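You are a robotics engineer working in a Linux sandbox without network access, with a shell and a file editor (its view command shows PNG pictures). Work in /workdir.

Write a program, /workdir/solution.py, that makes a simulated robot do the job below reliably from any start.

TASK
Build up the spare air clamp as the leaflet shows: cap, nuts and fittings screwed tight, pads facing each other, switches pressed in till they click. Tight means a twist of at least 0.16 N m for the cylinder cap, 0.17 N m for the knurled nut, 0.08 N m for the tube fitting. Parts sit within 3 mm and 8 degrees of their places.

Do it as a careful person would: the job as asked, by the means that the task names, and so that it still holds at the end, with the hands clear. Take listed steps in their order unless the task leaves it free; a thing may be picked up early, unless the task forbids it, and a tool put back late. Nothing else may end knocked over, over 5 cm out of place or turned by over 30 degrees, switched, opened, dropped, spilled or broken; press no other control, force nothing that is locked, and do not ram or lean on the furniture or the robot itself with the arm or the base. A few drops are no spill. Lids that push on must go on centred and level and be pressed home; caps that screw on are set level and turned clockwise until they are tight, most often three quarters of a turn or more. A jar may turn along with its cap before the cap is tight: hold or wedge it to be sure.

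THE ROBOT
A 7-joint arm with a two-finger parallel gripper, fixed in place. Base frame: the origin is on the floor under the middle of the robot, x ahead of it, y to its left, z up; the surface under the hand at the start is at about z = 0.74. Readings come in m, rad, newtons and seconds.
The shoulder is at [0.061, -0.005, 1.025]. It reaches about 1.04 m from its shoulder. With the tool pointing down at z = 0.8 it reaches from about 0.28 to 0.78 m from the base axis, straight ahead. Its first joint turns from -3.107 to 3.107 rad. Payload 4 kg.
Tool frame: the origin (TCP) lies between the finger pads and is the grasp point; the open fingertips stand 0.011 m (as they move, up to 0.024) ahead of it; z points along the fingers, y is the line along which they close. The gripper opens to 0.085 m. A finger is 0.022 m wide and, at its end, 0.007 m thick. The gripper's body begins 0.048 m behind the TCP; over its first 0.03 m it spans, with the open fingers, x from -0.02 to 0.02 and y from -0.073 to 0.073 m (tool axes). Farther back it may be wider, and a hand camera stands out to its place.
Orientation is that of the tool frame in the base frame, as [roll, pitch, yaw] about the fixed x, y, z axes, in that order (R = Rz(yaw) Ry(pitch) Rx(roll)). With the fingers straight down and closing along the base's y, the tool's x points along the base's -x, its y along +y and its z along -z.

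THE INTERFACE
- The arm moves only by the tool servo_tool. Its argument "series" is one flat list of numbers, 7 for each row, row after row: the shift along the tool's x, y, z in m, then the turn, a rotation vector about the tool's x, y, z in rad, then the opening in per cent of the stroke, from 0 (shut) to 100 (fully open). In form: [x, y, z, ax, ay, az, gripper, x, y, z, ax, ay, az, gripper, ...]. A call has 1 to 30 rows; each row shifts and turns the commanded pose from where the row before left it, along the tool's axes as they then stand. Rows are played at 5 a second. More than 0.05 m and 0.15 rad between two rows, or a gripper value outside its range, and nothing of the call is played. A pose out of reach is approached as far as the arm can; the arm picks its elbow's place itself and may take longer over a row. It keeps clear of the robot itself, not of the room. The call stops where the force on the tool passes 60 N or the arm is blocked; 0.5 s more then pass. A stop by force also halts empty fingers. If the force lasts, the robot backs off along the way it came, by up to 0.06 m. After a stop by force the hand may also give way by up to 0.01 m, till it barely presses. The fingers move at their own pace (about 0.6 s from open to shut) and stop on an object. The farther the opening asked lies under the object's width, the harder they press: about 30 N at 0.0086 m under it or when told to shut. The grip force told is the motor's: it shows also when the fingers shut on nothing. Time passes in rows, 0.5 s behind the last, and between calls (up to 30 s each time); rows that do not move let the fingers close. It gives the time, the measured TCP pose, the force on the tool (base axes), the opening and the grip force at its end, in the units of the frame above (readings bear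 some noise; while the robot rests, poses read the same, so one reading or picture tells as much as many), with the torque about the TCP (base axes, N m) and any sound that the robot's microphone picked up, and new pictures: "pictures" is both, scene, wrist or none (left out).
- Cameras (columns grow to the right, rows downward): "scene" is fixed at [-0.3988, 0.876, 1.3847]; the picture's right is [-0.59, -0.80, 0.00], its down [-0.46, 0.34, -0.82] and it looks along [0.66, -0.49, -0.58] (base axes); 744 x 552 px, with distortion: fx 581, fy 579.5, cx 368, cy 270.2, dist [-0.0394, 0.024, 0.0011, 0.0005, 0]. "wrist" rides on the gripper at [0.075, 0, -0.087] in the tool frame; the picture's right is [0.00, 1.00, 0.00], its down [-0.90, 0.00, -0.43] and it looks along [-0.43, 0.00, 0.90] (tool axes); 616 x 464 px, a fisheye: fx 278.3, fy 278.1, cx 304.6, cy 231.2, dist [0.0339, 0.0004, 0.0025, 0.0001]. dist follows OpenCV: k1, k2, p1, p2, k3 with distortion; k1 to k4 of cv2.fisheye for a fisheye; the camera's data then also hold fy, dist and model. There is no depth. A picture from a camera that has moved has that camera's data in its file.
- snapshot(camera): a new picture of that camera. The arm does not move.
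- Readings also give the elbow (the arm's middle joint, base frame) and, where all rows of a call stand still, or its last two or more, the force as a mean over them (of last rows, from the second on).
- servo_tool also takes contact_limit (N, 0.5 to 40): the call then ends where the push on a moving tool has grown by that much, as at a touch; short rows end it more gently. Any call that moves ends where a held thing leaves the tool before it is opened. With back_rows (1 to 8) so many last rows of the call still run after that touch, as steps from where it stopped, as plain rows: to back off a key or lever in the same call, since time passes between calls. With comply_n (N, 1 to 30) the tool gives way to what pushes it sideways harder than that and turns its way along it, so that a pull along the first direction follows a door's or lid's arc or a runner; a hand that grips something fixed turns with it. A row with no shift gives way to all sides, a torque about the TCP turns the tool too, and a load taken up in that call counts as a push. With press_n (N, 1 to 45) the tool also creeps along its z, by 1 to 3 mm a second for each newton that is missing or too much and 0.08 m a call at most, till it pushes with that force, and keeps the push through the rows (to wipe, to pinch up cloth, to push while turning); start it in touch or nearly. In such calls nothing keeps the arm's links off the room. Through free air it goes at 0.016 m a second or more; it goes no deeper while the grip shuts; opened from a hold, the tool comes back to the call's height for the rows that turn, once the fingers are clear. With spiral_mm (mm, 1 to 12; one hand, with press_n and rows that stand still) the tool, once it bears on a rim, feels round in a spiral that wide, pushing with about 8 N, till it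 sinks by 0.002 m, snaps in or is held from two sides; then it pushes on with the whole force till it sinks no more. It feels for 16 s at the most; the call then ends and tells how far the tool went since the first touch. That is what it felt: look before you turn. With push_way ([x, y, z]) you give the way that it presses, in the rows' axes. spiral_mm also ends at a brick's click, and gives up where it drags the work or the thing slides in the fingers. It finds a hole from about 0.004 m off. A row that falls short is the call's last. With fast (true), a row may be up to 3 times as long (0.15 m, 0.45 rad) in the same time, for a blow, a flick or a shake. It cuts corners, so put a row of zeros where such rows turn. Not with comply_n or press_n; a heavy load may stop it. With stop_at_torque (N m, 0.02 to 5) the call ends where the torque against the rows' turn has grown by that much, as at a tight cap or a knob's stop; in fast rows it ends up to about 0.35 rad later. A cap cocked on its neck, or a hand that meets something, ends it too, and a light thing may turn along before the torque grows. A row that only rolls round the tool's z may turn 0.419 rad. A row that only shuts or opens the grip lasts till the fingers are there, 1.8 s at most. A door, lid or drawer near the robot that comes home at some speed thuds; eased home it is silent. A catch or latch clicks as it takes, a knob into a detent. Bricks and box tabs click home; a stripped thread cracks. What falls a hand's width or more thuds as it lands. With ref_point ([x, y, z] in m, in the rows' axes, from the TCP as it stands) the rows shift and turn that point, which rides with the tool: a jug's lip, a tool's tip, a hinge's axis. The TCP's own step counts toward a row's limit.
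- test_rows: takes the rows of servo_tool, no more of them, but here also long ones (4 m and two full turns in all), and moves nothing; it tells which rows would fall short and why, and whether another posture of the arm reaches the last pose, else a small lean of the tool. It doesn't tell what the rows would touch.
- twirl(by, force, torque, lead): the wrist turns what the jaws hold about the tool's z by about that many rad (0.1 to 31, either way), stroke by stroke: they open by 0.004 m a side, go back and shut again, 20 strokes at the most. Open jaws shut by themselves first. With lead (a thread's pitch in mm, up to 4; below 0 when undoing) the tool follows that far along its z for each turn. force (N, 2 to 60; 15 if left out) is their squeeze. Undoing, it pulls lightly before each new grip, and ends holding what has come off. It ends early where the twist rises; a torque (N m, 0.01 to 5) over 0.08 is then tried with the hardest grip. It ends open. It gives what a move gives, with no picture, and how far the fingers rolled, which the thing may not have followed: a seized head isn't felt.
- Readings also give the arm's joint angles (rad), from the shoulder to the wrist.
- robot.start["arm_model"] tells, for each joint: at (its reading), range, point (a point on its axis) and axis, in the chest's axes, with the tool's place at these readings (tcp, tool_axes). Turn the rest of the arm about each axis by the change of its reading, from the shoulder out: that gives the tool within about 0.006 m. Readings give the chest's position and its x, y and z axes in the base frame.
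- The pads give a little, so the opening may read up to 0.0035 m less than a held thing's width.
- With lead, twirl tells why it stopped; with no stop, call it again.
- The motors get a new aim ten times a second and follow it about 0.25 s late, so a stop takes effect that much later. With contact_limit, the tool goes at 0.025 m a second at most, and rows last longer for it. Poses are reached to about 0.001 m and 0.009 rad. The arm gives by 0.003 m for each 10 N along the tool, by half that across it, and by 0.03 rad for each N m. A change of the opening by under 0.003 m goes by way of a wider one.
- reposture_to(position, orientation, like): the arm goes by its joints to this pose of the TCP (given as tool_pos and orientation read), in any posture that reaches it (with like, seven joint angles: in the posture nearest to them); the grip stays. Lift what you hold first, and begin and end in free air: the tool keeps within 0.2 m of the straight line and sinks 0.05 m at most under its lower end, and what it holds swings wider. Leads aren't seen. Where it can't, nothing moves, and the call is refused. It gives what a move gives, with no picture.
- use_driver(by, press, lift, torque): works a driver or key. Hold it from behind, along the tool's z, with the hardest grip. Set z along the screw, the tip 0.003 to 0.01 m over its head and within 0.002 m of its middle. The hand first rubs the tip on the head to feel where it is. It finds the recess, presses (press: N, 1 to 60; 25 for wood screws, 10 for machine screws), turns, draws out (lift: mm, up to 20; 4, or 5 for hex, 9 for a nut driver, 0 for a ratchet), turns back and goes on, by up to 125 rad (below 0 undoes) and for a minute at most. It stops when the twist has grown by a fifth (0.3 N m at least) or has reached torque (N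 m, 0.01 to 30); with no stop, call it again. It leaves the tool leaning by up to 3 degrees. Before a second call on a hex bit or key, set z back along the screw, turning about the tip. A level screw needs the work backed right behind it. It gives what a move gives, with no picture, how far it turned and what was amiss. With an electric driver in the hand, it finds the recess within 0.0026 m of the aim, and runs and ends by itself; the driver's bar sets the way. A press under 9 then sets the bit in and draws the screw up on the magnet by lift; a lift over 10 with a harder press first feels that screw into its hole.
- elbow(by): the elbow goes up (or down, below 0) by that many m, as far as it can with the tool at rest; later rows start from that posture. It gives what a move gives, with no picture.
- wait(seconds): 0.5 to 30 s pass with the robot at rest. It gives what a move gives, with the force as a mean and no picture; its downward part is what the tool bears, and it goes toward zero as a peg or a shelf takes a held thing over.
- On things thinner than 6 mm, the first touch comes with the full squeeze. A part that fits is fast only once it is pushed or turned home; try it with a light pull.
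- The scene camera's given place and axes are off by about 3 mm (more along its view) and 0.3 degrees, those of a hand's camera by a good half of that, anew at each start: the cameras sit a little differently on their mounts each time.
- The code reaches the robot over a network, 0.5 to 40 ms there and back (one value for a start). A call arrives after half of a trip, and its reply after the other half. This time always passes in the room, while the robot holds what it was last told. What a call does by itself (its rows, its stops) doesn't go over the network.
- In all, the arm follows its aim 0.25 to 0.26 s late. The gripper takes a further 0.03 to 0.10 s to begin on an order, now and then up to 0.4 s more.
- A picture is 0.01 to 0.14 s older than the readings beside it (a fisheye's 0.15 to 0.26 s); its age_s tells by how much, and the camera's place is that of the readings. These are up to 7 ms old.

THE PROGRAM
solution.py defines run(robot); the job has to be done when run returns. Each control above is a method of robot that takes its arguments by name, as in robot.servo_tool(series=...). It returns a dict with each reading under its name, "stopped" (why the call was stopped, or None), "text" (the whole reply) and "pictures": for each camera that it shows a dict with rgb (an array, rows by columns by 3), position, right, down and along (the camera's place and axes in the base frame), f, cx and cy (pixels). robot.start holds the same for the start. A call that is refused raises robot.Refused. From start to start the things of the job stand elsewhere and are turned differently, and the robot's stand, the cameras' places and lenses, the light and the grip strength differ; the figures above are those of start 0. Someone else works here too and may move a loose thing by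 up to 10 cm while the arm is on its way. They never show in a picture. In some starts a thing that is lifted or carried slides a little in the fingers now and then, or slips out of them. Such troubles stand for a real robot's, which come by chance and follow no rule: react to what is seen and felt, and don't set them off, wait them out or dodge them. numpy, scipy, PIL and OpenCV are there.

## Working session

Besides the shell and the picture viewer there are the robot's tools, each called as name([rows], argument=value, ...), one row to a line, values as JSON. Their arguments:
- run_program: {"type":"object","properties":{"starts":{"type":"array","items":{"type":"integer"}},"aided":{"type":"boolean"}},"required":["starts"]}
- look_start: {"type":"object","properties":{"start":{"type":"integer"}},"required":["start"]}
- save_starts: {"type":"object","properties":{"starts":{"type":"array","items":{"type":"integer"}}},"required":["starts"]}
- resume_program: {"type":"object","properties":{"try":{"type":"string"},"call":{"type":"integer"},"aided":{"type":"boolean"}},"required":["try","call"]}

Start 0 reads:
t: 0.0
tool_pos: [0.4104, 0.2073, 1.0975]
orientation: [3.141, 0.0, -3.141]
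ft_force: [0.3, -0.4, -0.6]
ft_torque: [0.01, -0.02, 0.01]
opening: 0.0851
finger_force: 0.0
joint angles: [0.119, 0.272, -0.56, 1.419, 0.143, 1.492, 2.468]
elbow: [0.1694, 0.006, 1.4307]
chest position: [0.0001, 0.0, 1.0249]
chest axes: [[1.0, 0.0, 0.0], [0.0, 1.0, 0.0], [0.0, 0.0, 1.0]]
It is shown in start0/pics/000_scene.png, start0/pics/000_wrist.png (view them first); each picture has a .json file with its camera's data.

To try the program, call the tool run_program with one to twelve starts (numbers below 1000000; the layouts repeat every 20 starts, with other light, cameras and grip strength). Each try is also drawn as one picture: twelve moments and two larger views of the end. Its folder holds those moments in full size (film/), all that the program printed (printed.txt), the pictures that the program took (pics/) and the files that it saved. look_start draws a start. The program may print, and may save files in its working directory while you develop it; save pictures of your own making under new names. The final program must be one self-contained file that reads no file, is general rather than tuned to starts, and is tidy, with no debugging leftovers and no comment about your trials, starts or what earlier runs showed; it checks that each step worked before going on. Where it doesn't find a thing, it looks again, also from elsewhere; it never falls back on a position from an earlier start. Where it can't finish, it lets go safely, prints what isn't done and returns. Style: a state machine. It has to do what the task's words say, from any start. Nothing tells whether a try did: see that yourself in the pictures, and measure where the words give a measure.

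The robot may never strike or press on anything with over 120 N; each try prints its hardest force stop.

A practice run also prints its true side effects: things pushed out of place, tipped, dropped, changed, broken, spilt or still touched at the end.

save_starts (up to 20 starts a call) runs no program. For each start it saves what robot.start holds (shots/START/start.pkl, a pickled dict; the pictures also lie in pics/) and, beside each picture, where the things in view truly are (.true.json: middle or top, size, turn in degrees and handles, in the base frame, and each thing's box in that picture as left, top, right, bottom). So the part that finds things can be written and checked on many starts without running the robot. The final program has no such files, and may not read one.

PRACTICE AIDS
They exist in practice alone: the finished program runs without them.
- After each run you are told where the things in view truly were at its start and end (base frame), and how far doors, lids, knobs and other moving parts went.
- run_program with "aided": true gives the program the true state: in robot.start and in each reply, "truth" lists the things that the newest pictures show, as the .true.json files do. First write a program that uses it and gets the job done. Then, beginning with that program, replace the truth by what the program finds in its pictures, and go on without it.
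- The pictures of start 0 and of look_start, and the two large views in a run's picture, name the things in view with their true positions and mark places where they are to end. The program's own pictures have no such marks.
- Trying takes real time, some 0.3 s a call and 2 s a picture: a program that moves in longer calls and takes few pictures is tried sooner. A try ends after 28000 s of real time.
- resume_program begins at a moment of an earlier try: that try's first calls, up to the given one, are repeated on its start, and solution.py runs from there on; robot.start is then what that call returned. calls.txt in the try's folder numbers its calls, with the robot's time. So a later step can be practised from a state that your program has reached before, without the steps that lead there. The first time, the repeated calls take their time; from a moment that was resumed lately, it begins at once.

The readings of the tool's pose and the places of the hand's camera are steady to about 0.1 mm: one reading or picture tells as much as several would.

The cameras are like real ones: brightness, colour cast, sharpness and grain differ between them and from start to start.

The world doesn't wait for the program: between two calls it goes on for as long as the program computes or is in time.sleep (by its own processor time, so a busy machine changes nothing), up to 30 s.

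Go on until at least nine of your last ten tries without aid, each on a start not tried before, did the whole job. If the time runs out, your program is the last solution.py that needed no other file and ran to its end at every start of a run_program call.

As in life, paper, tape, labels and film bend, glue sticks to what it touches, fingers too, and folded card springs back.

```bash
cd /workdir; ls -laR . | head -50; cat start0/pics/*.json; nproc; free -g; python3 -V; pip list 2>/dev/null
```

```text
.:
total 16
drwxr-xr-x  4 agent agent 4096 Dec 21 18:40 .
drwxr-xr-x 22 root  root  4096 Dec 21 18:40 ..
drwxr-xr-x  2 agent agent 4096 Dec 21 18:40 pics
drwxr-xr-x  3 agent agent 4096 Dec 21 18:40 start0

./pics:
total 8
drwxr-xr-x 2 agent agent 4096 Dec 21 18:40 .
drwxr-xr-x 4 agent agent 4096 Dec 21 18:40 ..

./start0:
total 12
drwxr-xr-x 3 agent agent 4096 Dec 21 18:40 .
drwxr-xr-x 4 agent agent 4096 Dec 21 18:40 ..
drwxr-xr-x 2 agent agent 4096 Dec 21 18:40 pics

./start0/pics:
total 932
drwxr-xr-x 2 agent agent   4096 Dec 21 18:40 .
drwxr-xr-x 3 agent agent   4096 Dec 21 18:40 ..
-rw-r--r-- 1 agent agent    274 Jan  1  1970 000_scene.json
-rw-r--r-- 1 agent agent 530702 Jan  1  1970 000_scene.png
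-rw-r--r-- 1 agent agent    268 Jan  1  1970 000_wrist.json
-rw-r--r-- 1 agent agent 405391 Jan  1  1970 000_wrist.png
{"position": [-0.3988, 0.876, 1.3847], "right": [-0.5941, -0.8044, 0.0], "down": [-0.4627, 0.3417, -0.818], "along": [0.658, -0.4859, -0.5752], "f": 581.0, "cx": 368.0, "cy": 270.2, "fy": 579.5, "dist": [-0.0394, 0.024, 0.0011, 0.0005, 0], "model": "radial", "age_s": 0.078}{"position": [0.3349, 0.2078, 1.1848], "right": [-0.0, 1.0, 0.0018], "down": [0.9028, -0.0007, 0.4299], "along": [0.4299, 0.0017, -0.9028], "f": 278.3, "cx": 304.6, "cy": 231.2, "fy": 278.1, "dist": [0.0339, 0.0004, 0.0025, 0.0001], "model": "fisheye", "age_s": 0.205}2
               total        used        free      shared  buff/cache   available
Mem:               3           0           3           0           0           3
Swap:              0           0           0
Python 3.13.15
```

View /workdir/start0/pics/000_scene.png

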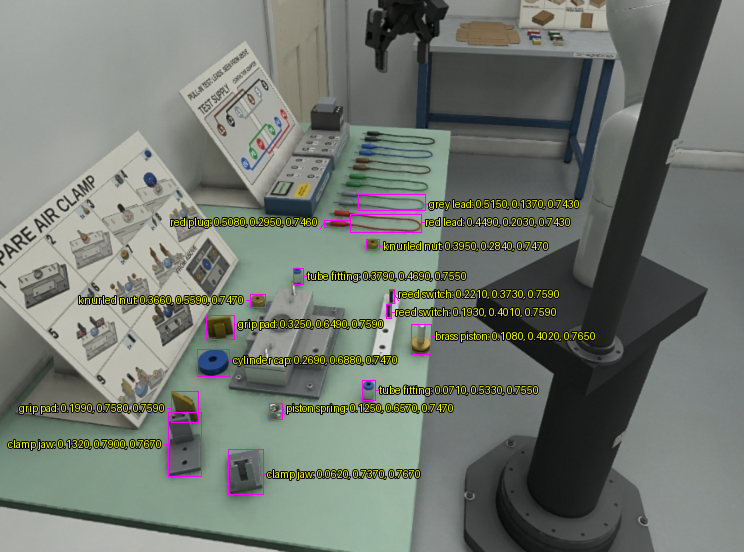

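View /workdir/start0/pics/000_wrist.png

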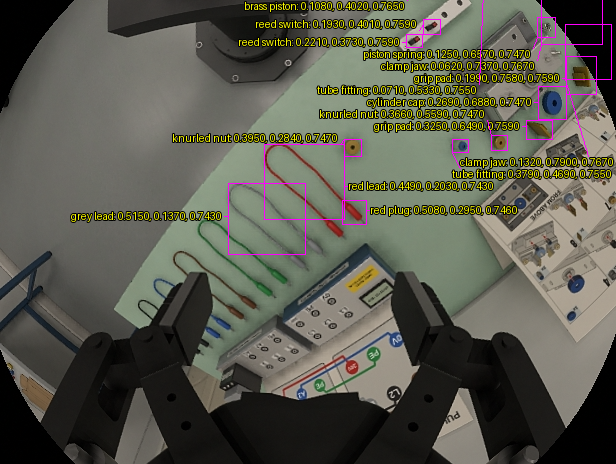

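save_starts(starts=[0,1,2,3,4,5,6,7,8,9,10,11,12,13,14,15,16,17,18,19])

```text
shots/0: start.pkl, pics/000_scene.true.json, pics/000_wrist.true.json
shots/1: start.pkl, pics/000_scene.true.json, pics/000_wrist.true.json
shots/2: start.pkl, pics/000_scene.true.json, pics/000_wrist.true.json
shots/3: start.pkl, pics/000_scene.true.json, pics/000_wrist.true.json
shots/4: start.pkl, pics/000_scene.true.json, pics/000_wrist.true.json
shots/5: start.pkl, pics/000_scene.true.json, pics/000_wrist.true.json
shots/6: start.pkl, pics/000_scene.true.json, pics/000_wrist.true.json
shots/7: start.pkl, pics/000_scene.true.json, pics/000_wrist.true.json
shots/8: start.pkl, pics/000_scene.true.json, pics/000_wrist.true.json
shots/9: start.pkl, pics/000_scene.true.json, pics/000_wrist.true.json
shots/10: start.pkl, pics/000_scene.true.json, pics/000_wrist.true.json
shots/11: start.pkl, pics/000_scene.true.json, pics/000_wrist.true.json
shots/12: start.pkl, pics/000_scene.true.json, pics/000_wrist.true.json
shots/13: start.pkl, pics/000_scene.true.json, pics/000_wrist.true.json
shots/14: start.pkl, pics/000_scene.true.json, pics/000_wrist.true.json
shots/15: start.pkl, pics/000_scene.true.json, pics/000_wrist.true.json
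shots/16: start.pkl, pics/000_scene.true.json, pics/000_wrist.true.json
shots/17: start.pkl, pics/000_scene.true.json, pics/000_wrist.true.json
shots/18: start.pkl, pics/000_scene.true.json, pics/000_wrist.true.json
shots/19: start.pkl, pics/000_scene.true.json, pics/000_wrist.true.json
```

```bash
cd /workdir; ls -R shots | head -30; python3 -c "
import numpy, scipy, cv2, PIL
print(numpy.__version__, scipy.__version__, cv2.__version__, PIL.__version__)"; python3 -c "import matplotlib; print(matplotlib.__version__)"; python3 -c "import torch"; python3 -c "import sklearn"; which gcc g++ cc
```

```text
shots:
0
1
10
11
12
13
14
15
16
17
18
19
2
3
4
5
6
7
8
9

shots/0:
pics
start.pkl

shots/0/pics:
000_scene.json
000_scene.png
000_scene.true.json
2.3.5 1.16.1 4.12.0 12.3.0Traceback (most recent call last):
  File "<string>", line 1, in <module>
    import matplotlib; print(matplotlib.__version__)
    ^^^^^^^^^^^^^^^^^
ModuleNotFoundError: No module named 'matplotlib'
Traceback (most recent call last):
  File "<string>", line 1, in <module>
    import torch
ModuleNotFoundError: No module named 'torch'
Traceback (most recent call last):
  File "<string>", line 1, in <module>
    import sklearn
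ModuleNotFoundError: No module named 'sklearn'
which: no gcc in (/usr/local/sbin:/usr/local/bin:/usr/sbin:/usr/bin:/sbin:/bin)
which: no g++ in (/usr/local/sbin:/usr/local/bin:/usr/sbin:/usr/bin:/sbin:/bin)
which: no cc in (/usr/local/sbin:/usr/local/bin:/usr/sbin:/usr/bin:/sbin:/bin)
```

```bash
cd /workdir; cat shots/0/pics/000_scene.true.json; echo; cat shots/0/pics/000_wrist.true.json | head -c 1500; echo; python3 -c "
import pickle
s=pickle.load(open('shots/0/start.pkl','rb'))
for k,v in s.items():
    if k!='pictures': print(k,v)
    else:
        for c,p in v.items(): print(c,{a:(b if a!='rgb' else b.shape) for a,b in p.items()})
"
```

```text
{"time_s": 0.0, "things": [{"name": "brass piston", "centre": [0.108, 0.402, 0.765], "size": [0.031, 0.031, 0.05], "yaw": 49.0, "tilt": 0, "foot_top_z": [0.74, 0.79], "box": [411, 324, 431, 354]}, {"name": "piston spring", "centre": [0.125, 0.657, 0.747], "size": [0.018, 0.018, 0.015], "yaw": -126.0, "tilt": 0, "foot_top_z": [0.74, 0.755], "box": [269, 403, 282, 419]}, {"name": "clamp jaw", "centre": [0.062, 0.737, 0.767], "size": [0.056, 0.04, 0.054], "yaw": -23.0, "tilt": 0, "foot_top_z": [0.74, 0.794], "box": [228, 449, 263, 494]}, {"name": "grip pad", "centre": [0.199, 0.758, 0.759], "size": [0.012, 0.04, 0.038], "yaw": -67.0, "tilt": 0, "foot_top_z": [0.74, 0.778], "box": [171, 391, 198, 422]}, {"name": "clamp jaw", "centre": [0.132, 0.79, 0.767], "size": [0.056, 0.04, 0.054], "yaw": 158.0, "tilt": 0, "foot_top_z": [0.74, 0.794], "box": [168, 412, 201, 476]}, {"name": "grip pad", "centre": [0.325, 0.649, 0.759], "size": [0.012, 0.04, 0.038], "yaw": 155.0, "tilt": 0, "foot_top_z": [0.74, 0.778], "box": [206, 315, 234, 339]}, {"name": "cylinder cap", "centre": [0.269, 0.688, 0.747], "size": [0.046, 0.046, 0.014], "yaw":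 157.0, "tilt": 0, "foot_top_z": [0.74, 0.754], "box": [197, 349, 229, 376]}, {"name": "knurled nut", "centre": [0.366, 0.559, 0.747], "size": [0.024, 0.024, 0.014], "yaw": -101.0, "tilt": 0, "foot_top_z": [0.74, 0.754], "box": [250, 294, 265, 307]}, {"name": "tube fitting", "centre": [0.379, 0.469, 0.755], "size": [0.017, 0.017, 0.03], "yaw": -9.0, "tilt": 0, "foot_top_z": [0.74, 0.77], "box": [293, 268, 303, 284]}, {"name": "reed switch", "centre": [0.193, 0.401, 0.759], "size": [0.009, 0.007, 0.033], "yaw": -45.0, "tilt": 0, "foot_top_z": [0.743, 0.776], "box": [386, 304, 391, 318]}, {"name": "knurled nut", "centre": [0.395, 0.284, 0.747], "size": [0.024, 0.024, 0.014], "yaw": 42.0, "tilt": 0, "foot_top_z": [0.74, 0.754], "box": [366, 239, 379, 249]}, {"name": "tube fitting", "centre": [0.071, 0.533, 0.755], "size": [0.017, 0.017, 0.03], "yaw": -111.0, "tilt": 0, "foot_top_z": [0.74, 0.77], "box": [362, 380, 375, 400]}, {"name": "reed switch", "centre": [0.221, 0.373, 0.759], "size": [0.009, 0.007, 0.033], "yaw": -45.0, "tilt": 0, "foot_top_z": [0.743, 0.776], "box": [389, 289, 394, 303]}, {"name": "red lead", "centre": [0.449, 0.203, 0.743], "corners": [[0.392, 0.17, 0.742], [0.419, 0.147, 0.742], [0.52, 0.245, 0.746], [0.489, 0.276, 0.746]], "top_z": 0.746, "box": [350, 214, 421, 232]}, {"name": "red plug", "centre": [0.508, 0.295, 0.746], "size": [0.013, 0.013, 0.058], "yaw": -45.0, "tilt": 90, "foot_top_z": [0.74, 0.753], "box": [324, 220, 350, 227]}, {"name": "grey lead", "centre": [0.515, 0.137, 0.743], "corners": [[0.459, 0.099, 0.742], [0.481, 0.079, 0.742], [0.587, 0.178, 0.746], [0.556, 0.209, 0.746]], "top_z": 0.746, "box": [358, 194, 425, 210]}]}
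{"time_s": 0.0, "things": [{"name": "brass piston", "centre": [0.108, 0.402, 0.765], "size": [0.031, 0.031, 0.05], "yaw": 49.0, "tilt": 0, "foot_top_z": [0.74, 0.79], "box": [411, -38, 449, -5]}, {"name": "piston spring", "centre": [0.125, 0.657, 0.747], "size": [0.018, 0.018, 0.015], "yaw": -126.0, "tilt": 0, "foot_top_z": [0.74, 0.755], "box": [537, 17, 555, 37]}, {"name": "clamp jaw", "centre": [0.062, 0.737, 0.767], "size": [0.056, 0.04, 0.054], "yaw": -23.0, "tilt": 0, "foot_top_z": [0.74, 0.794], "box": [541, -26, 602, 44]}, {"name": "grip pad", "centre": [0.199, 0.758, 0.759], "size": [0.012, 0.04, 0.038], "yaw": -67.0, "tilt": 0, "foot_top_z": [0.74, 0.778], "box": [566, 56, 596, 94]}, {"name": "clamp jaw", "centre": [0.132, 0.79, 0.767], "size": [0.056, 0.04, 0.054], "yaw": 158.0, "tilt": 0, "foot_top_z": [0.74, 0.794], "box": [565, 24, 611, 79]}, {"name": "grip pad", "centre": [0.325, 0.649, 0.759], "size": [0.012, 0.04, 0.038], "yaw": 155.0, "tilt": 0, "foot_top_z": [0.74, 0.778], "box": [526, 120, 552, 139]}, {"name": "cylinder cap", "centre": [0.269, 0.688, 0.747], "size": [0.046, 0.046, 0.014], "yaw": 157.0, "tilt": 0, "foot_top_z": [0.74, 0.754], "box": [538, 86, 566, 119]}, {"name": "knurled nut", "centre": [0.366, 0.559, 0.747], "size": [0.024, 0.024, 0.014], "yaw": -101.0, "tilt": 0, "foot_top_z": [0.74, 0.754], "box": [491, 135, 507, 150]}, {"name": "tube fitting", "centre": [0.379, 0.469, 0.755], "size": [0.017, 0.017, 0.03], "yaw": -9.0, "tilt": 0, "foot_
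stopped None
text t: 0.0
tool_pos: [0.4104, 0.2073, 1.0975]
orientation: [3.141, 0.0, -3.141]
ft_force: [0.3, -0.4, -0.6]
ft_torque: [0.01, -0.02, 0.01]
opening: 0.0851
finger_force: 0.0
joint angles: [0.119, 0.272, -0.56, 1.419, 0.143, 1.492, 2.468]
elbow: [0.1694, 0.006, 1.4307]
chest position: [0.0001, 0.0, 1.0249]
chest axes: [[1.0, 0.0, 0.0], [0.0, 1.0, 0.0], [0.0, 0.0, 1.0]]
t 0.0
tool_pos [0.4104, 0.2073, 1.0975]
orientation [3.141, 0.0, -3.141]
ft_force [0.3, -0.4, -0.6]
ft_torque [0.01, -0.02, 0.01]
opening 0.0851
finger_force 0.0
joint angles [0.119, 0.272, -0.56, 1.419, 0.143, 1.492, 2.468]
elbow [0.1694, 0.006, 1.4307]
chest position [0.0001, 0.0, 1.0249]
chest axes [[1.0, 0.0, 0.0], [0.0, 1.0, 0.0], [0.0, 0.0, 1.0]]
scene {'position': array([-0.3988,  0.876 ,  1.3847]), 'right': array([-0.5941, -0.8044,  0.    ]), 'down': array([-0.4627,  0.3417, -0.818 ]), 'along': array([ 0.658 , -0.4859, -0.5752]), 'f': 581.0, 'cx': 368.0, 'cy': 270.2, 'fy': 579.5, 'dist': array([-0.0394,  0.024 ,  0.0011,  0.0005,  0.    ]), 'model': 'radial', 'age_s': 0.078, 'rgb': (552, 744, 3)}
wrist {'position': array([0.3349, 0.2078, 1.1848]), 'right': array([-0.    ,  1.    ,  0.0018]), 'down': array([ 9.028e-01, -7.000e-04,  4.299e-01]), 'along': array([ 0.4299,  0.0017, -0.9028]), 'f': 278.3, 'cx': 304.6, 'cy': 231.2, 'fy': 278.1, 'dist': array([0.0339, 0.0004, 0.0025, 0.0001]), 'model': 'fisheye', 'age_s': 0.205, 'rgb': (464, 616, 3)}
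arm_model {'at': [0.11816, 0.27157, -0.56077, 1.4193, 0.14364, 1.49138, 2.46772], 'range': [[-3.05433, 3.05433], [-2.19911, 2.19911], [-3.05433, 3.05433], [0.03491, 2.53073], [-3.05433, 3.05433], [-2.04204, 2.04204], [-3.05433, 3.05433]], 'point': [[0.06, 0.0, -0.1284], [0.0606, -0.0053, 0.0], [0.1174, -0.005, 0.2027], [0.1696, 0.0066, 0.4063], [0.328, 0.1412, 0.3907], [0.4105, 0.2073, 0.3823], [0.4104, 0.2074, 0.2148]], 'axis': [[0.0, 0.0, 1.0], [-0.118, 0.993, 0.0], [-0.2663, -0.0316, -0.9634], [-0.6087, 0.7805, 0.1426], [-0.779, -0.622, 0.0792], [-0.6239, 0.7815, -0.0001], [-0.0001, 0.0, 1.0]], 'slides': [False, False, False, False, False, False, False], 'tcp': [0.4104, 0.2074, 0.0728], 'tool_axes': [[-1.0, 0.0, -0.0001], [0.0, 1.0, 0.0], [0.0001, 0.0, -1.0]]}
```

```bash
cd /workdir; mkdir -p v; python3 -c "
import cv2,numpy as np
for g in range(4):
    ims=[cv2.imread(f'shots/{i}/pics/000_scene.png') for i in range(g*6,min(20,g*6+6))]
    ims=[cv2.resize(i,(744,552)) for i in ims]
    while len(ims)<6: ims.append(np.zeros_like(ims[0]))
    cv2.imwrite(f'v/scenes{g}.png',np.vstack([np.hstack(ims[0:2]),np.hstack(ims[2:4]),np.hstack(ims[4:6])]))
"
```

```text
(no output)
```

View /workdir/v/scenes0.png

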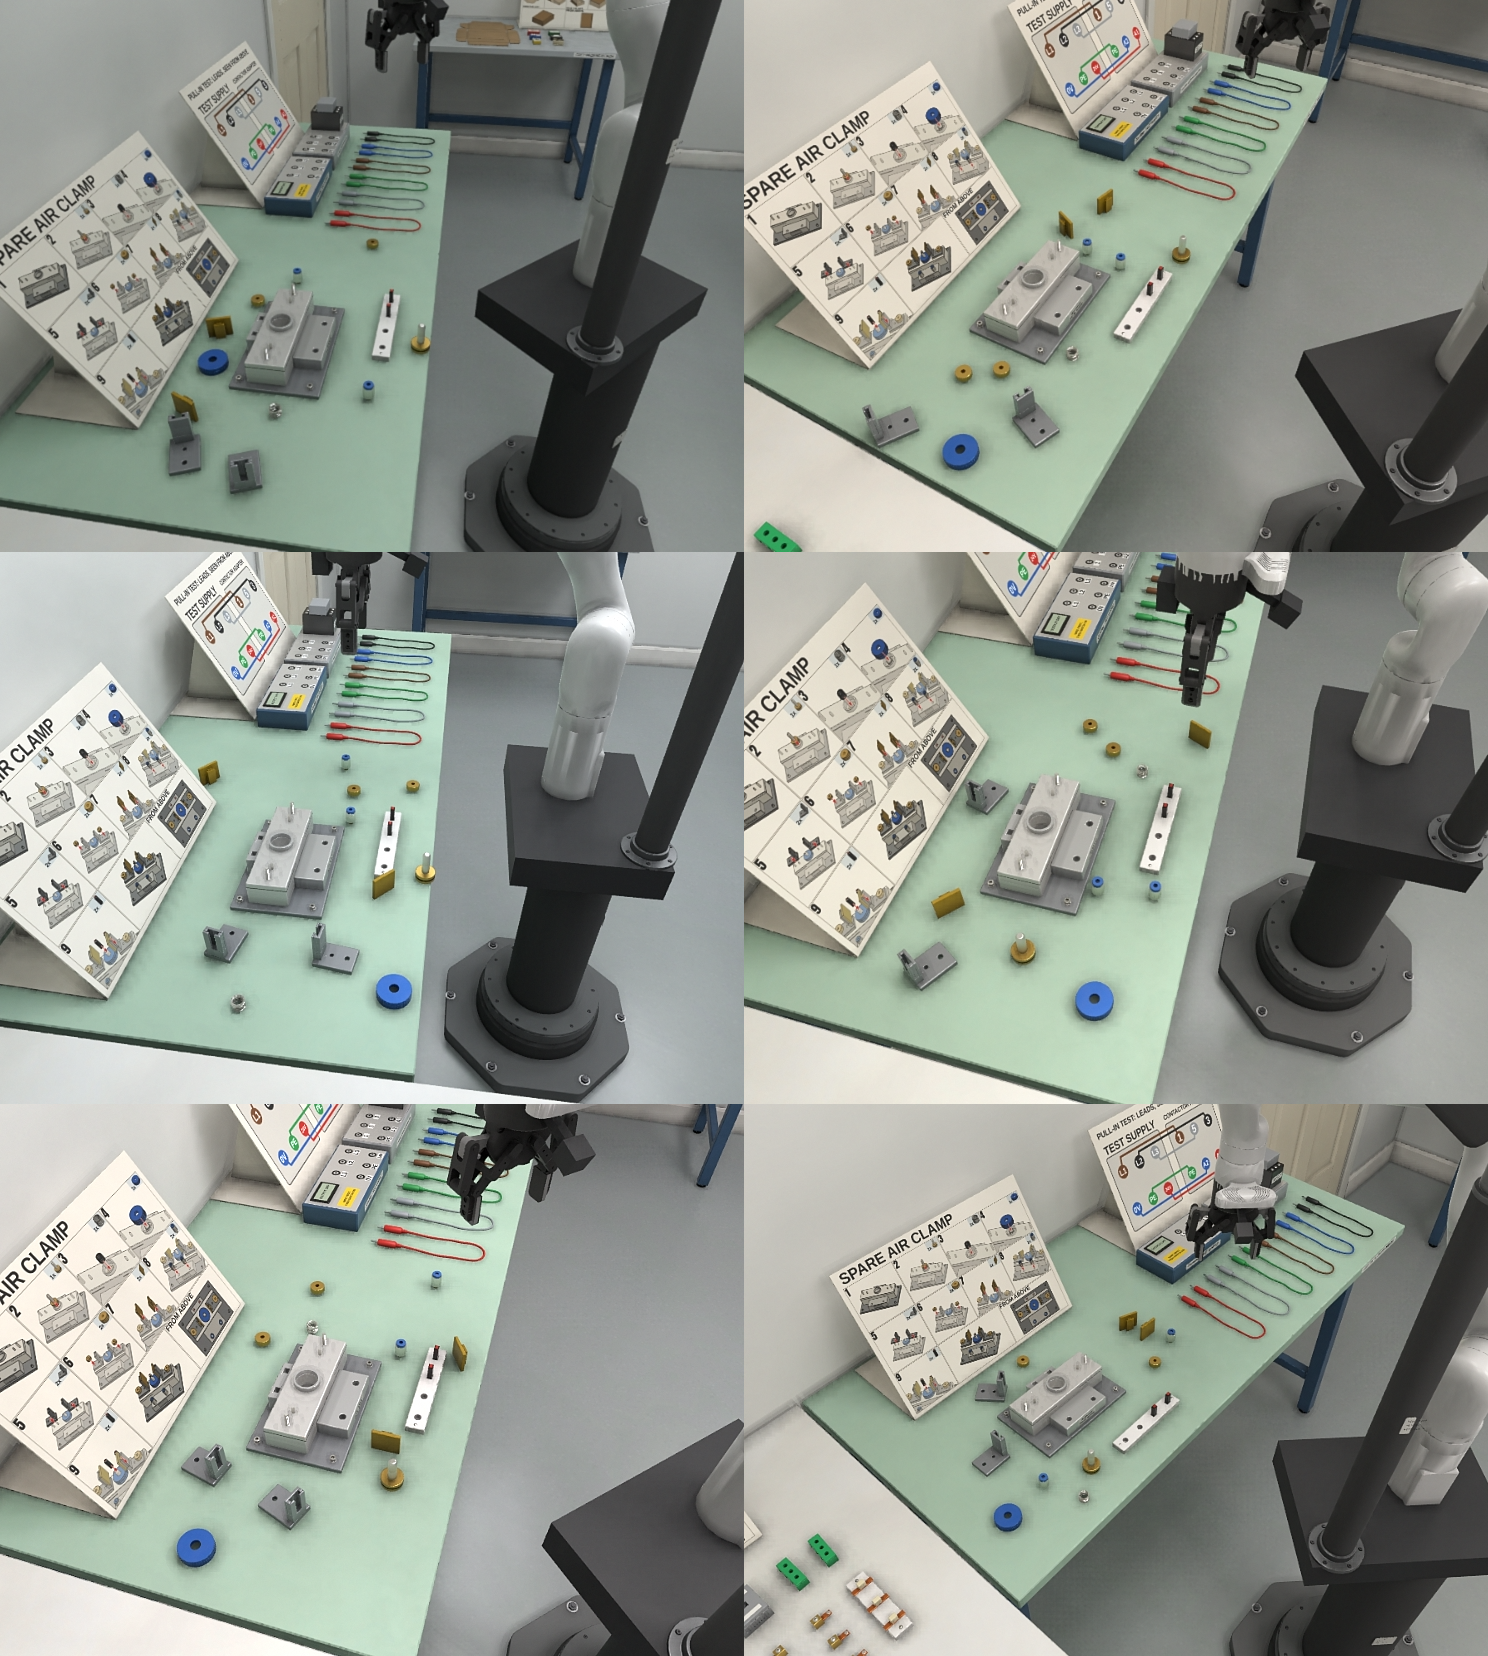

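View /workdir/v/scenes1.png

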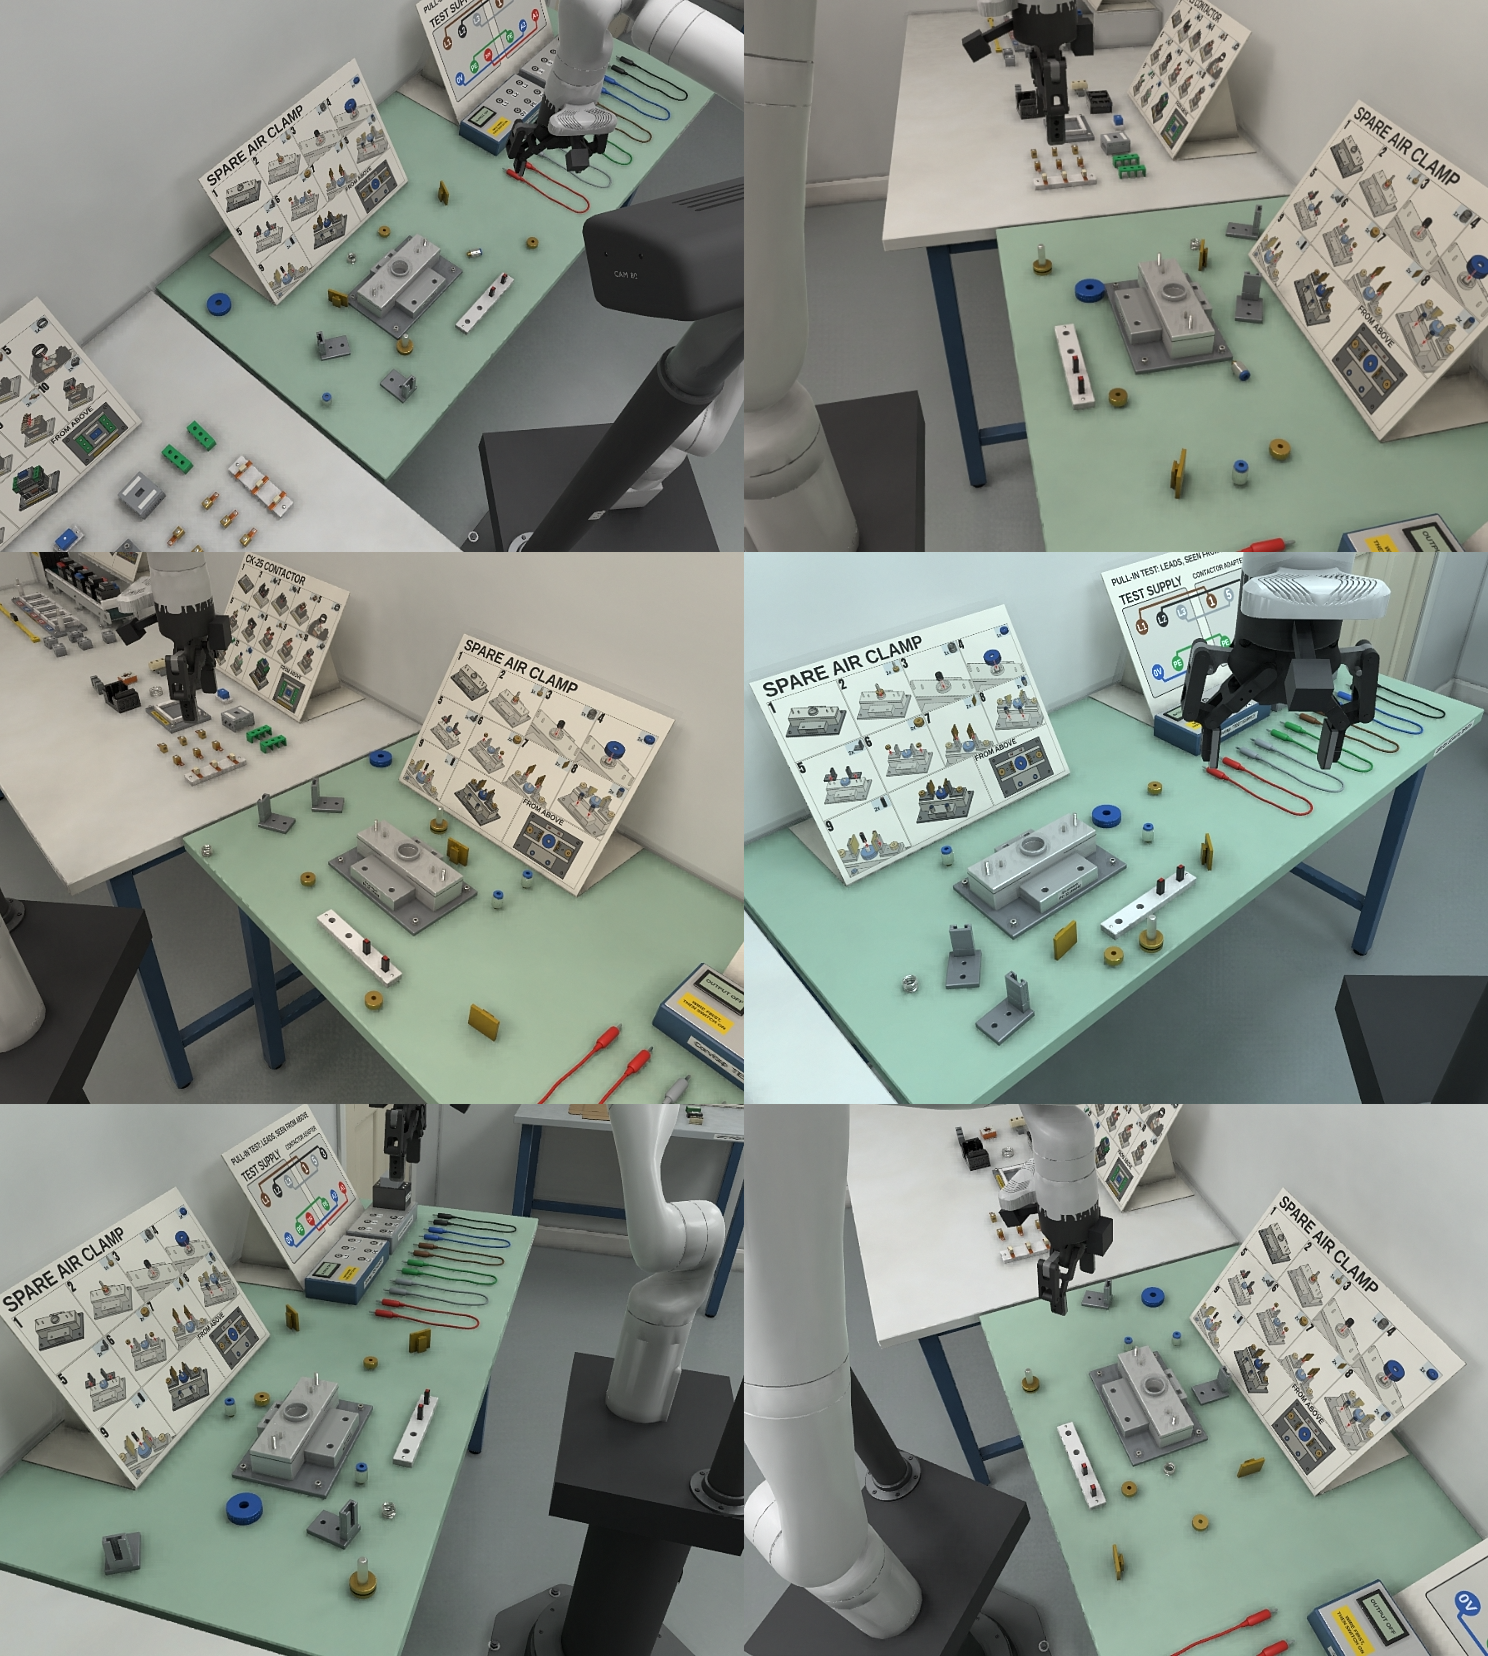

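```bash
cd /workdir; python3 -c "
import json,pickle,numpy as np
for i in range(20):
    s=pickle.load(open(f'shots/{i}/start.pkl','rb'))
    t=json.load(open(f'shots/{i}/pics/000_scene.true.json'))['things']
    print(i,s['tool_pos'],s['orientation'],s['joint angles'],s['scene']['position'],s['scene']['rgb'].shape,s['wrist']['rgb'].shape, s['wrist']['f'], s['chest position'])
    print('    ',' | '.join(f\"{x['name'][-7:]} {x['centre'][0]:.2f} {x['centre'][1]:.2f} {x.get('yaw',0):.0f}\" for x in t if 'lead' not in x['name'] and 'plug' not in x['name']))
"
```

```text
Traceback (most recent call last):
  File "<string>", line 6, in <module>
    print(i,s['tool_pos'],s['orientation'],s['joint angles'],s['scene']['position'],s['scene']['rgb'].shape,s['wrist']['rgb'].shape, s['wrist']['f'], s['chest position'])
                                                             ~^^^^^^^^^
KeyError: 'scene'
```

```bash
cd /workdir; python3 -c "
import json,pickle,numpy as np
for i in range(20):
    s=pickle.load(open(f'shots/{i}/start.pkl','rb')); P=s['pictures']
    t=json.load(open(f'shots/{i}/pics/000_scene.true.json'))['things']
    print(i,s['tool_pos'],s['orientation'],s['joint angles'],P['scene']['position'],P['scene']['rgb'].shape,P['wrist']['rgb'].shape, P['wrist']['f'], s['chest position'])
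    print('    ',' | '.join(f\"{x['name'][-7:]} {x['centre'][0]:.2f} {x['centre'][1]:.2f} {x.get('yaw',0):.0f}\"+(' T%d'%x['tilt'] if x.get('tilt') else '') for x in t if 'lead' not in x['name'] and 'plug' not in x['name'] and x['name'] in ('brass piston','piston spring','clamp jaw','grip pad','cylinder cap','knurled nut','tube fitting','reed switch')), t[0]['foot_top_z'], set(x['name'] for x in t)-set(('brass piston','piston spring','clamp jaw','grip pad','cylinder cap','knurled nut','tube fitting','reed switch')))
"
```

```text
0 [0.4104, 0.2073, 1.0975] [3.141, 0.0, -3.141] [0.119, 0.272, -0.56, 1.419, 0.143, 1.492, 2.468] [-0.3988  0.876   1.3847] (552, 744, 3) (464, 616, 3) 278.3 [0.0001, 0.0, 1.0249]
      piston 0.11 0.40 49 |  spring 0.12 0.66 -126 | amp jaw 0.06 0.74 -23 | rip pad 0.20 0.76 -67 | amp jaw 0.13 0.79 158 | rip pad 0.33 0.65 155 | der cap 0.27 0.69 157 | led nut 0.37 0.56 -101 | fitting 0.38 0.47 -9 |  switch 0.19 0.40 -45 | led nut 0.40 0.28 42 | fitting 0.07 0.53 -111 |  switch 0.22 0.37 -45 [0.74, 0.79] {'red plug', 'red lead', 'grey lead'}
1 [0.5202, 0.128, 1.0155] [-3.142, 0.0, -3.142] [-0.218, 0.555, -0.826, 1.389, 0.407, 1.37, 2.531] [-0.3111  0.6652  1.4956] (552, 744, 3) (464, 616, 3) 278.3 [-0.0, -0.0001, 1.0246]
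      piston 0.41 0.32 167 |  spring 0.26 0.55 90 | amp jaw 0.16 0.63 -158 | rip pad 0.57 0.40 -148 | amp jaw 0.21 0.81 -79 | rip pad 0.53 0.49 107 | der cap 0.14 0.73 -52 | led nut 0.27 0.71 107 | fitting 0.41 0.42 36 |  switch 0.33 0.40 -45 | led nut 0.26 0.66 136 | fitting 0.47 0.47 -6 |  switch 0.36 0.37 -45 [0.74, 0.79] {'red plug', 'red lead', 'grey lead'}
2 [0.433, 0.1549, 1.0797] [-3.141, 0.0, -3.14] [-0.347, 0.403, -1.096, 1.471, 0.358, 1.485, 2.395] [0.2991 0.9994 1.4342] (552, 744, 3) (464, 616, 3) 278.3 [-0.0001, -0.0001, 1.0248]
      piston 0.30 0.28 -37 |  spring 0.53 0.55 33 | amp jaw 0.57 0.46 -101 | rip pad 0.37 0.32 -42 | amp jaw 0.41 0.46 173 | rip pad 0.72 0.08 144 | der cap 0.33 0.50 -74 | led nut 0.34 0.05 7 | fitting 0.44 0.16 114 |  switch 0.37 0.20 -90 | led nut 0.45 0.08 162 | fitting 0.48 0.00 -118 |  switch 0.37 0.16 -90 [0.74, 0.79] {'red plug', 'red lead'}
3 [0.3452, 0.2463, 1.0247] [3.141, 0.0, 3.141] [0.524, 0.202, -0.225, 1.71, 0.047, 1.236, 2.382] [0.2785 0.8831 1.5314] (552, 744, 3) (464, 616, 3) 278.3 [-0.0001, 0.0001, 1.025]
      piston 0.50 0.51 -119 |  spring 0.42 0.17 13 | amp jaw 0.64 0.28 -106 | rip pad 0.62 0.47 -41 | amp jaw 0.60 0.56 -122 | rip pad 0.35 0.07 -118 | der cap 0.39 0.55 8 | led nut 0.48 0.13 85 | fitting 0.35 0.38 -141 |  switch 0.37 0.25 -90 | led nut 0.53 0.09 42 | fitting 0.43 0.40 -41 |  switch 0.37 0.21 -90 [0.74, 0.79] {'red plug', 'red lead'}
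4 [0.3894, 0.1848, 1.0788] [3.14, 0.0, 3.141] [-0.056, 0.222, -0.707, 1.559, 0.145, 1.414, 2.48] [-0.0971  0.6267  1.5151] (552, 744, 3) (464, 616, 3) 278.3 [-0.0, -0.0, 1.0247]
      piston 0.32 0.36 175 |  spring 0.62 0.33 -3 | amp jaw 0.35 0.51 24 | rip pad 0.37 0.34 -45 | amp jaw 0.46 0.57 31 | rip pad 0.45 0.16 -105 | der cap 0.35 0.62 -161 | led nut 0.64 0.41 55 | fitting 0.51 0.23 -165 |  switch 0.44 0.22 -45 | led nut 0.70 0.28 -177 | fitting 0.62 0.10 -151 |  switch 0.47 0.20 -45 [0.74, 0.79] set()
5 [0.3713, 0.3082, 1.0101] [-3.142, 0.0, 3.141] [0.703, 0.346, -0.103, 1.557, 0.037, 1.241, 2.33] [-0.6028  0.569   1.7763] (552, 744, 3) (464, 616, 3) 278.3 [0.0001, -0.0001, 1.0247]
      piston 0.12 0.56 -44 |  spring 0.06 0.57 -154 | amp jaw 0.15 0.73 135 | rip pad 0.47 0.46 -156 | amp jaw 0.30 0.74 84 | rip pad 0.45 0.43 44 | der cap 0.03 0.70 92 | led nut 0.36 0.42 86 | fitting 0.09 0.64 -116 |  switch 0.23 0.44 -45 | led nut 0.38 0.68 -167 | fitting 0.43 0.38 -102 |  switch 0.26 0.41 -45 [0.74, 0.79] {'red plug', 'red lead'}
6 [0.4457, 0.1121, 1.1105] [3.141, 0.0, -3.141] [-0.51, 0.449, -1.257, 1.386, 0.424, 1.604, 2.442] [-0.2943  0.4562  1.9345] (552, 744, 3) (464, 616, 3) 278.3 [0.0001, -0.0001, 1.0249]
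      piston 0.34 0.34 153 |  spring 0.55 0.42 172 | amp jaw 0.26 0.35 44 | rip pad 0.45 0.46 153 | amp jaw 0.35 0.47 -81 | rip pad 0.70 0.21 103 | der cap 0.46 0.69 173 | led nut 0.56 0.05 111 | fitting 0.24 0.48 77 |  switch 0.44 0.15 -45 | led nut 0.61 0.35 165 | fitting 0.55 0.17 9 T90 |  switch 0.47 0.12 -45 [0.74, 0.79] set()
7 [0.3714, 0.3338, 1.0479] [-3.141, 0.0, -3.141] [0.801, 0.361, -0.023, 1.407, 0.007, 1.375, 2.318] [ 0.2752 -0.4744  1.3733] (552, 744, 3) (464, 616, 3) 278.3 [0.0001, 0.0001, 1.0248]
      piston 0.36 0.46 -140 |  spring 0.62 0.47 155 | amp jaw 0.65 0.28 -113 | rip pad 0.45 0.00 154 | amp jaw 0.72 0.50 152 | rip pad 0.62 0.42 -23 | der cap 0.42 0.38 -79 | led nut 0.58 0.01 108 | fitting 0.58 0.15 -170 T90 |  switch 0.37 0.20 -90 | led nut 0.41 0.14 -140 | fitting 0.52 -0.01 -161 |  switch 0.37 0.16 -90 [0.74, 0.79] set()
8 [0.2525, 0.3604, 1.0275] [3.142, 0.0, -3.142] [1.04, 0.264, -0.049, 1.613, 0.014, 1.265, 2.051] [ 0.5662 -0.4532  1.4545] (552, 744, 3) (464, 616, 3) 278.3 [0.0, -0.0, 1.0248]
      piston 0.61 0.46 -55 |  spring 0.22 0.35 -52 | amp jaw 0.41 0.51 1 | rip pad 0.67 0.05 53 | amp jaw 0.32 0.45 -16 | rip pad 0.64 0.37 -130 | der cap 0.49 0.67 -123 | led nut 0.40 0.30 -176 | fitting 0.70 0.27 -8 |  switch 0.51 0.15 -45 | led nut 0.53 0.07 28 | fitting 0.75 0.32 140 |  switch 0.54 0.12 -45 [0.74, 0.79] {'contact bridge'}
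9 [0.074, 0.3692, 1.1106] [-3.142, 0.0, 3.141] [1.503, 0.134, -0.031, 1.506, 0.003, 1.501, 1.607] [-0.4275  0.4888  1.4159] (552, 744, 3) (464, 616, 3) 278.3 [0.0001, -0.0001, 1.0249]
      piston 0.21 0.45 92 |  spring 0.14 0.74 92 | amp jaw 0.09 0.62 140 | rip pad 0.20 0.56 55 | amp jaw 0.16 0.68 -174 | rip pad 0.38 0.37 94 | der cap 0.48 0.51 56 | led nut 0.18 0.50 -141 | fitting 0.43 0.45 -39 |  switch 0.30 0.44 -45 | led nut 0.56 0.43 -177 | fitting 0.37 0.74 -67 |  switch 0.33 0.41 -45 [0.74, 0.79] set()
10 [0.4568, -0.0543, 1.0674] [3.142, 0.002, -3.141] [2.08, -0.754, 1.403, 1.567, 0.747, 1.686, 2.512] [0.1832 0.9703 1.4044] (552, 744, 3) (464, 616, 3) 278.3 [0.0001, -0.0002, 1.0247]
      piston 0.36 0.46 116 |  spring 0.36 0.34 -96 | amp jaw 0.42 0.39 -12 | rip pad 0.42 -0.05 135 | amp jaw 0.65 0.51 -58 | rip pad 0.67 -0.06 50 | der cap 0.54 0.40 164 | led nut 0.62 0.17 97 | fitting 0.41 0.29 -59 |  switch 0.37 0.15 -90 | led nut 0.49 0.02 16 | fitting 0.65 0.21 -19 |  switch 0.37 0.11 -90 [0.74, 0.79] {'red plug', 'red lead'}
11 [0.1585, 0.4318, 1.0156] [3.141, 0.0, 3.141] [1.293, 0.349, -0.07, 1.531, 0.024, 1.262, 1.773] [ 0.4428 -0.0941  1.5806] (552, 744, 3) (464, 616, 3) 278.3 [-0.0001, 0.0001, 1.0247]
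      piston 0.06 0.42 136 |  spring 0.35 0.36 178 | amp jaw 0.36 0.53 -137 | rip pad 0.34 0.18 33 | amp jaw 0.08 0.67 -169 | rip pad 0.47 0.41 132 | der cap 0.19 0.71 -146 | led nut 0.42 0.29 73 | fitting 0.27 0.62 170 |  switch 0.23 0.29 -45 | led nut 0.30 0.30 -23 | fitting 0.19 0.57 25 |  switch 0.26 0.27 -45 [0.74, 0.79] {'leaflet'}
12 [0.3601, 0.2861, 1.0442] [3.141, 0.0, 3.141] [0.688, 0.267, -0.093, 1.553, 0.024, 1.323, 2.358] [-0.4452  0.6342  1.4377] (552, 744, 3) (464, 616, 3) 278.3 [0.0001, -0.0, 1.0248]
      piston 0.13 0.78 36 |  spring 0.41 0.40 -162 | amp jaw 0.05 0.70 125 | rip pad 0.03 0.55 -3 | amp jaw 0.12 0.67 -152 | rip pad 0.23 0.71 -76 | der cap 0.29 0.65 137 | led nut 0.36 0.45 57 | fitting 0.42 0.34 44 |  switch 0.19 0.40 -45 | led nut 0.38 0.30 136 | fitting 0.07 0.62 117 |  switch 0.22 0.37 -45 [0.74, 0.79] {'red plug', 'red lead'}
13 [0.2453, 0.3452, 1.0622] [-3.141, 0.0, -3.142] [1.038, 0.202, -0.045, 1.578, 0.009, 1.361, 2.058] [-0.2773  0.6356  1.5997] (552, 744, 3) (464, 616, 3) 278.3 [0.0, 0.0001, 1.0249]
      piston 0.15 0.50 70 |  spring 0.34 0.63 176 | amp jaw -0.03 0.59 -58 | rip pad 0.39 0.44 -61 | amp jaw 0.06 0.53 -74 | rip pad 0.30 0.67 120 | der cap 0.21 0.68 16 | led nut 0.43 0.51 175 | fitting 0.36 0.42 -135 T90 |  switch 0.23 0.37 -45 | led nut 0.41 0.40 115 | fitting 0.24 0.29 -67 |  switch 0.26 0.34 -45 [0.74, 0.79] {'red plug', 'red lead'}
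14 [-0.0228, 0.4592, 1.0077] [-3.141, 0.0, -3.141] [1.651, 0.414, -0.143, 1.463, 0.059, 1.269, 1.342] [-0.3642  0.8666  1.3754] (552, 744, 3) (464, 616, 3) 278.3 [-0.0002, 0.0, 1.0248]
      piston 0.10 0.53 102 |  spring 0.47 0.51 163 | amp jaw 0.13 0.63 -179 | rip pad 0.20 0.54 168 | amp jaw 0.17 0.76 -38 | rip pad 0.49 0.43 92 | der cap 0.10 0.72 -1 | led nut 0.39 0.42 -74 | fitting 0.05 0.68 61 |  switch 0.26 0.40 -45 | led nut 0.34 0.41 130 | fitting 0.20 0.71 57 |  switch 0.29 0.37 -45 [0.74, 0.79] set()
15 [0.3946, 0.1768, 1.0568] [3.14, 0.002, -3.141] [-0.042, 0.229, -0.656, 1.616, 0.141, 1.346, 2.508] [0.187  0.7231 1.5972] (552, 744, 3) (464, 616, 3) 278.3 [-0.0, -0.0001, 1.0249]
      piston 0.40 0.28 53 |  spring 0.60 0.36 -173 | amp jaw 0.51 0.51 -92 | rip pad 0.64 0.42 -44 | amp jaw 0.61 0.51 -22 | rip pad 0.36 0.33 83 | der cap 0.38 0.42 137 | led nut 0.52 0.09 142 | fitting 0.44 0.16 145 |  switch 0.37 0.20 -90 | led nut 0.39 0.07 113 | fitting 0.63 0.24 -110 |  switch 0.37 0.16 -90 [0.74, 0.79] {'red plug', 'red lead'}
16 [0.4469, 0.108, 1.1115] [3.141, 0.0, -3.142] [-0.522, 0.449, -1.26, 1.384, 0.426, 1.609, 2.452] [0.0676 0.8452 1.4075] (552, 744, 3) (464, 616, 3) 278.3 [-0.0, -0.0, 1.0248]
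      piston 0.50 0.41 67 |  spring 0.72 0.42 -99 | amp jaw 0.50 0.49 -95 | rip pad 0.69 0.06 -5 | amp jaw 0.60 0.52 34 | rip pad 0.73 0.16 -12 | der cap 0.43 0.52 86 | led nut 0.58 0.13 -5 | fitting 0.53 0.00 174 |  switch 0.47 0.20 -90 | led nut 0.52 0.17 119 | fitting 0.72 0.32 87 |  switch 0.47 0.16 -90 [0.74, 0.79] {'red lead'}
17 [0.3709, 0.2717, 1.0134] [-3.141, 0.0, 3.141] [0.581, 0.29, -0.176, 1.628, 0.054, 1.227, 2.372] [-0.4389  0.5965  1.4782] (552, 744, 3) (464, 616, 3) 278.3 [-0.0, 0.0001, 1.025]
      piston 0.07 0.60 -15 |  spring 0.32 0.34 -108 | amp jaw 0.32 0.66 -37 | rip pad 0.48 0.50 -161 | amp jaw 0.16 0.66 -44 | rip pad 0.46 0.31 140 | der cap 0.24 0.82 -89 | led nut 0.40 0.58 -47 | fitting 0.18 0.46 124 |  switch 0.26 0.33 -45 | led nut 0.14 0.58 112 | fitting 0.34 0.60 137 T90 |  switch 0.29 0.30 -45 [0.74, 0.79] {'red plug', 'red lead'}
18 [0.109, 0.3599, 1.1074] [-3.142, 0.0, -3.141] [1.424, 0.119, -0.009, 1.532, 0.002, 1.489, 1.709] [ 0.644  -0.7152  1.5985] (552, 744, 3) (464, 616, 3) 278.3 [0.0002, -0.0001, 1.0248]
      piston 0.36 0.59 7 |  spring 0.29 0.51 22 | amp jaw 0.39 0.52 122 | rip pad 0.55 0.02 -112 | amp jaw 0.47 0.47 124 | rip pad 0.62 0.15 120 | der cap 0.24 0.45 176 | led nut 0.27 0.33 6 | fitting 0.57 0.07 122 |  switch 0.44 0.15 -45 | led nut 0.62 0.33 105 | fitting 0.35 0.29 -43 |  switch 0.47 0.12 -45 [0.74, 0.79] {'contact bridge'}
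19 [0.4331, 0.1546, 1.0553] [3.141, 0.0, -3.14] [-0.337, 0.408, -1.063, 1.536, 0.36, 1.41, 2.393] [0.0388 0.7945 1.437 ] (552, 744, 3) (464, 616, 3) 278.3 [0.0, -0.0, 1.0249]
      piston 0.50 0.54 -160 |  spring 0.41 0.20 -83 | amp jaw 0.55 0.46 -115 | rip pad 0.47 0.08 -92 | amp jaw 0.40 0.36 172 | rip pad 0.38 0.00 -155 | der cap 0.52 0.14 82 | led nut 0.52 0.01 -166 | fitting 0.63 0.09 80 |  switch 0.37 0.20 -90 | led nut 0.61 0.15 -50 | fitting 0.31 0.28 -99 |  switch 0.37 0.16 -90 [0.74, 0.79] {'red plug', 'leaflet', 'red lead'}
```

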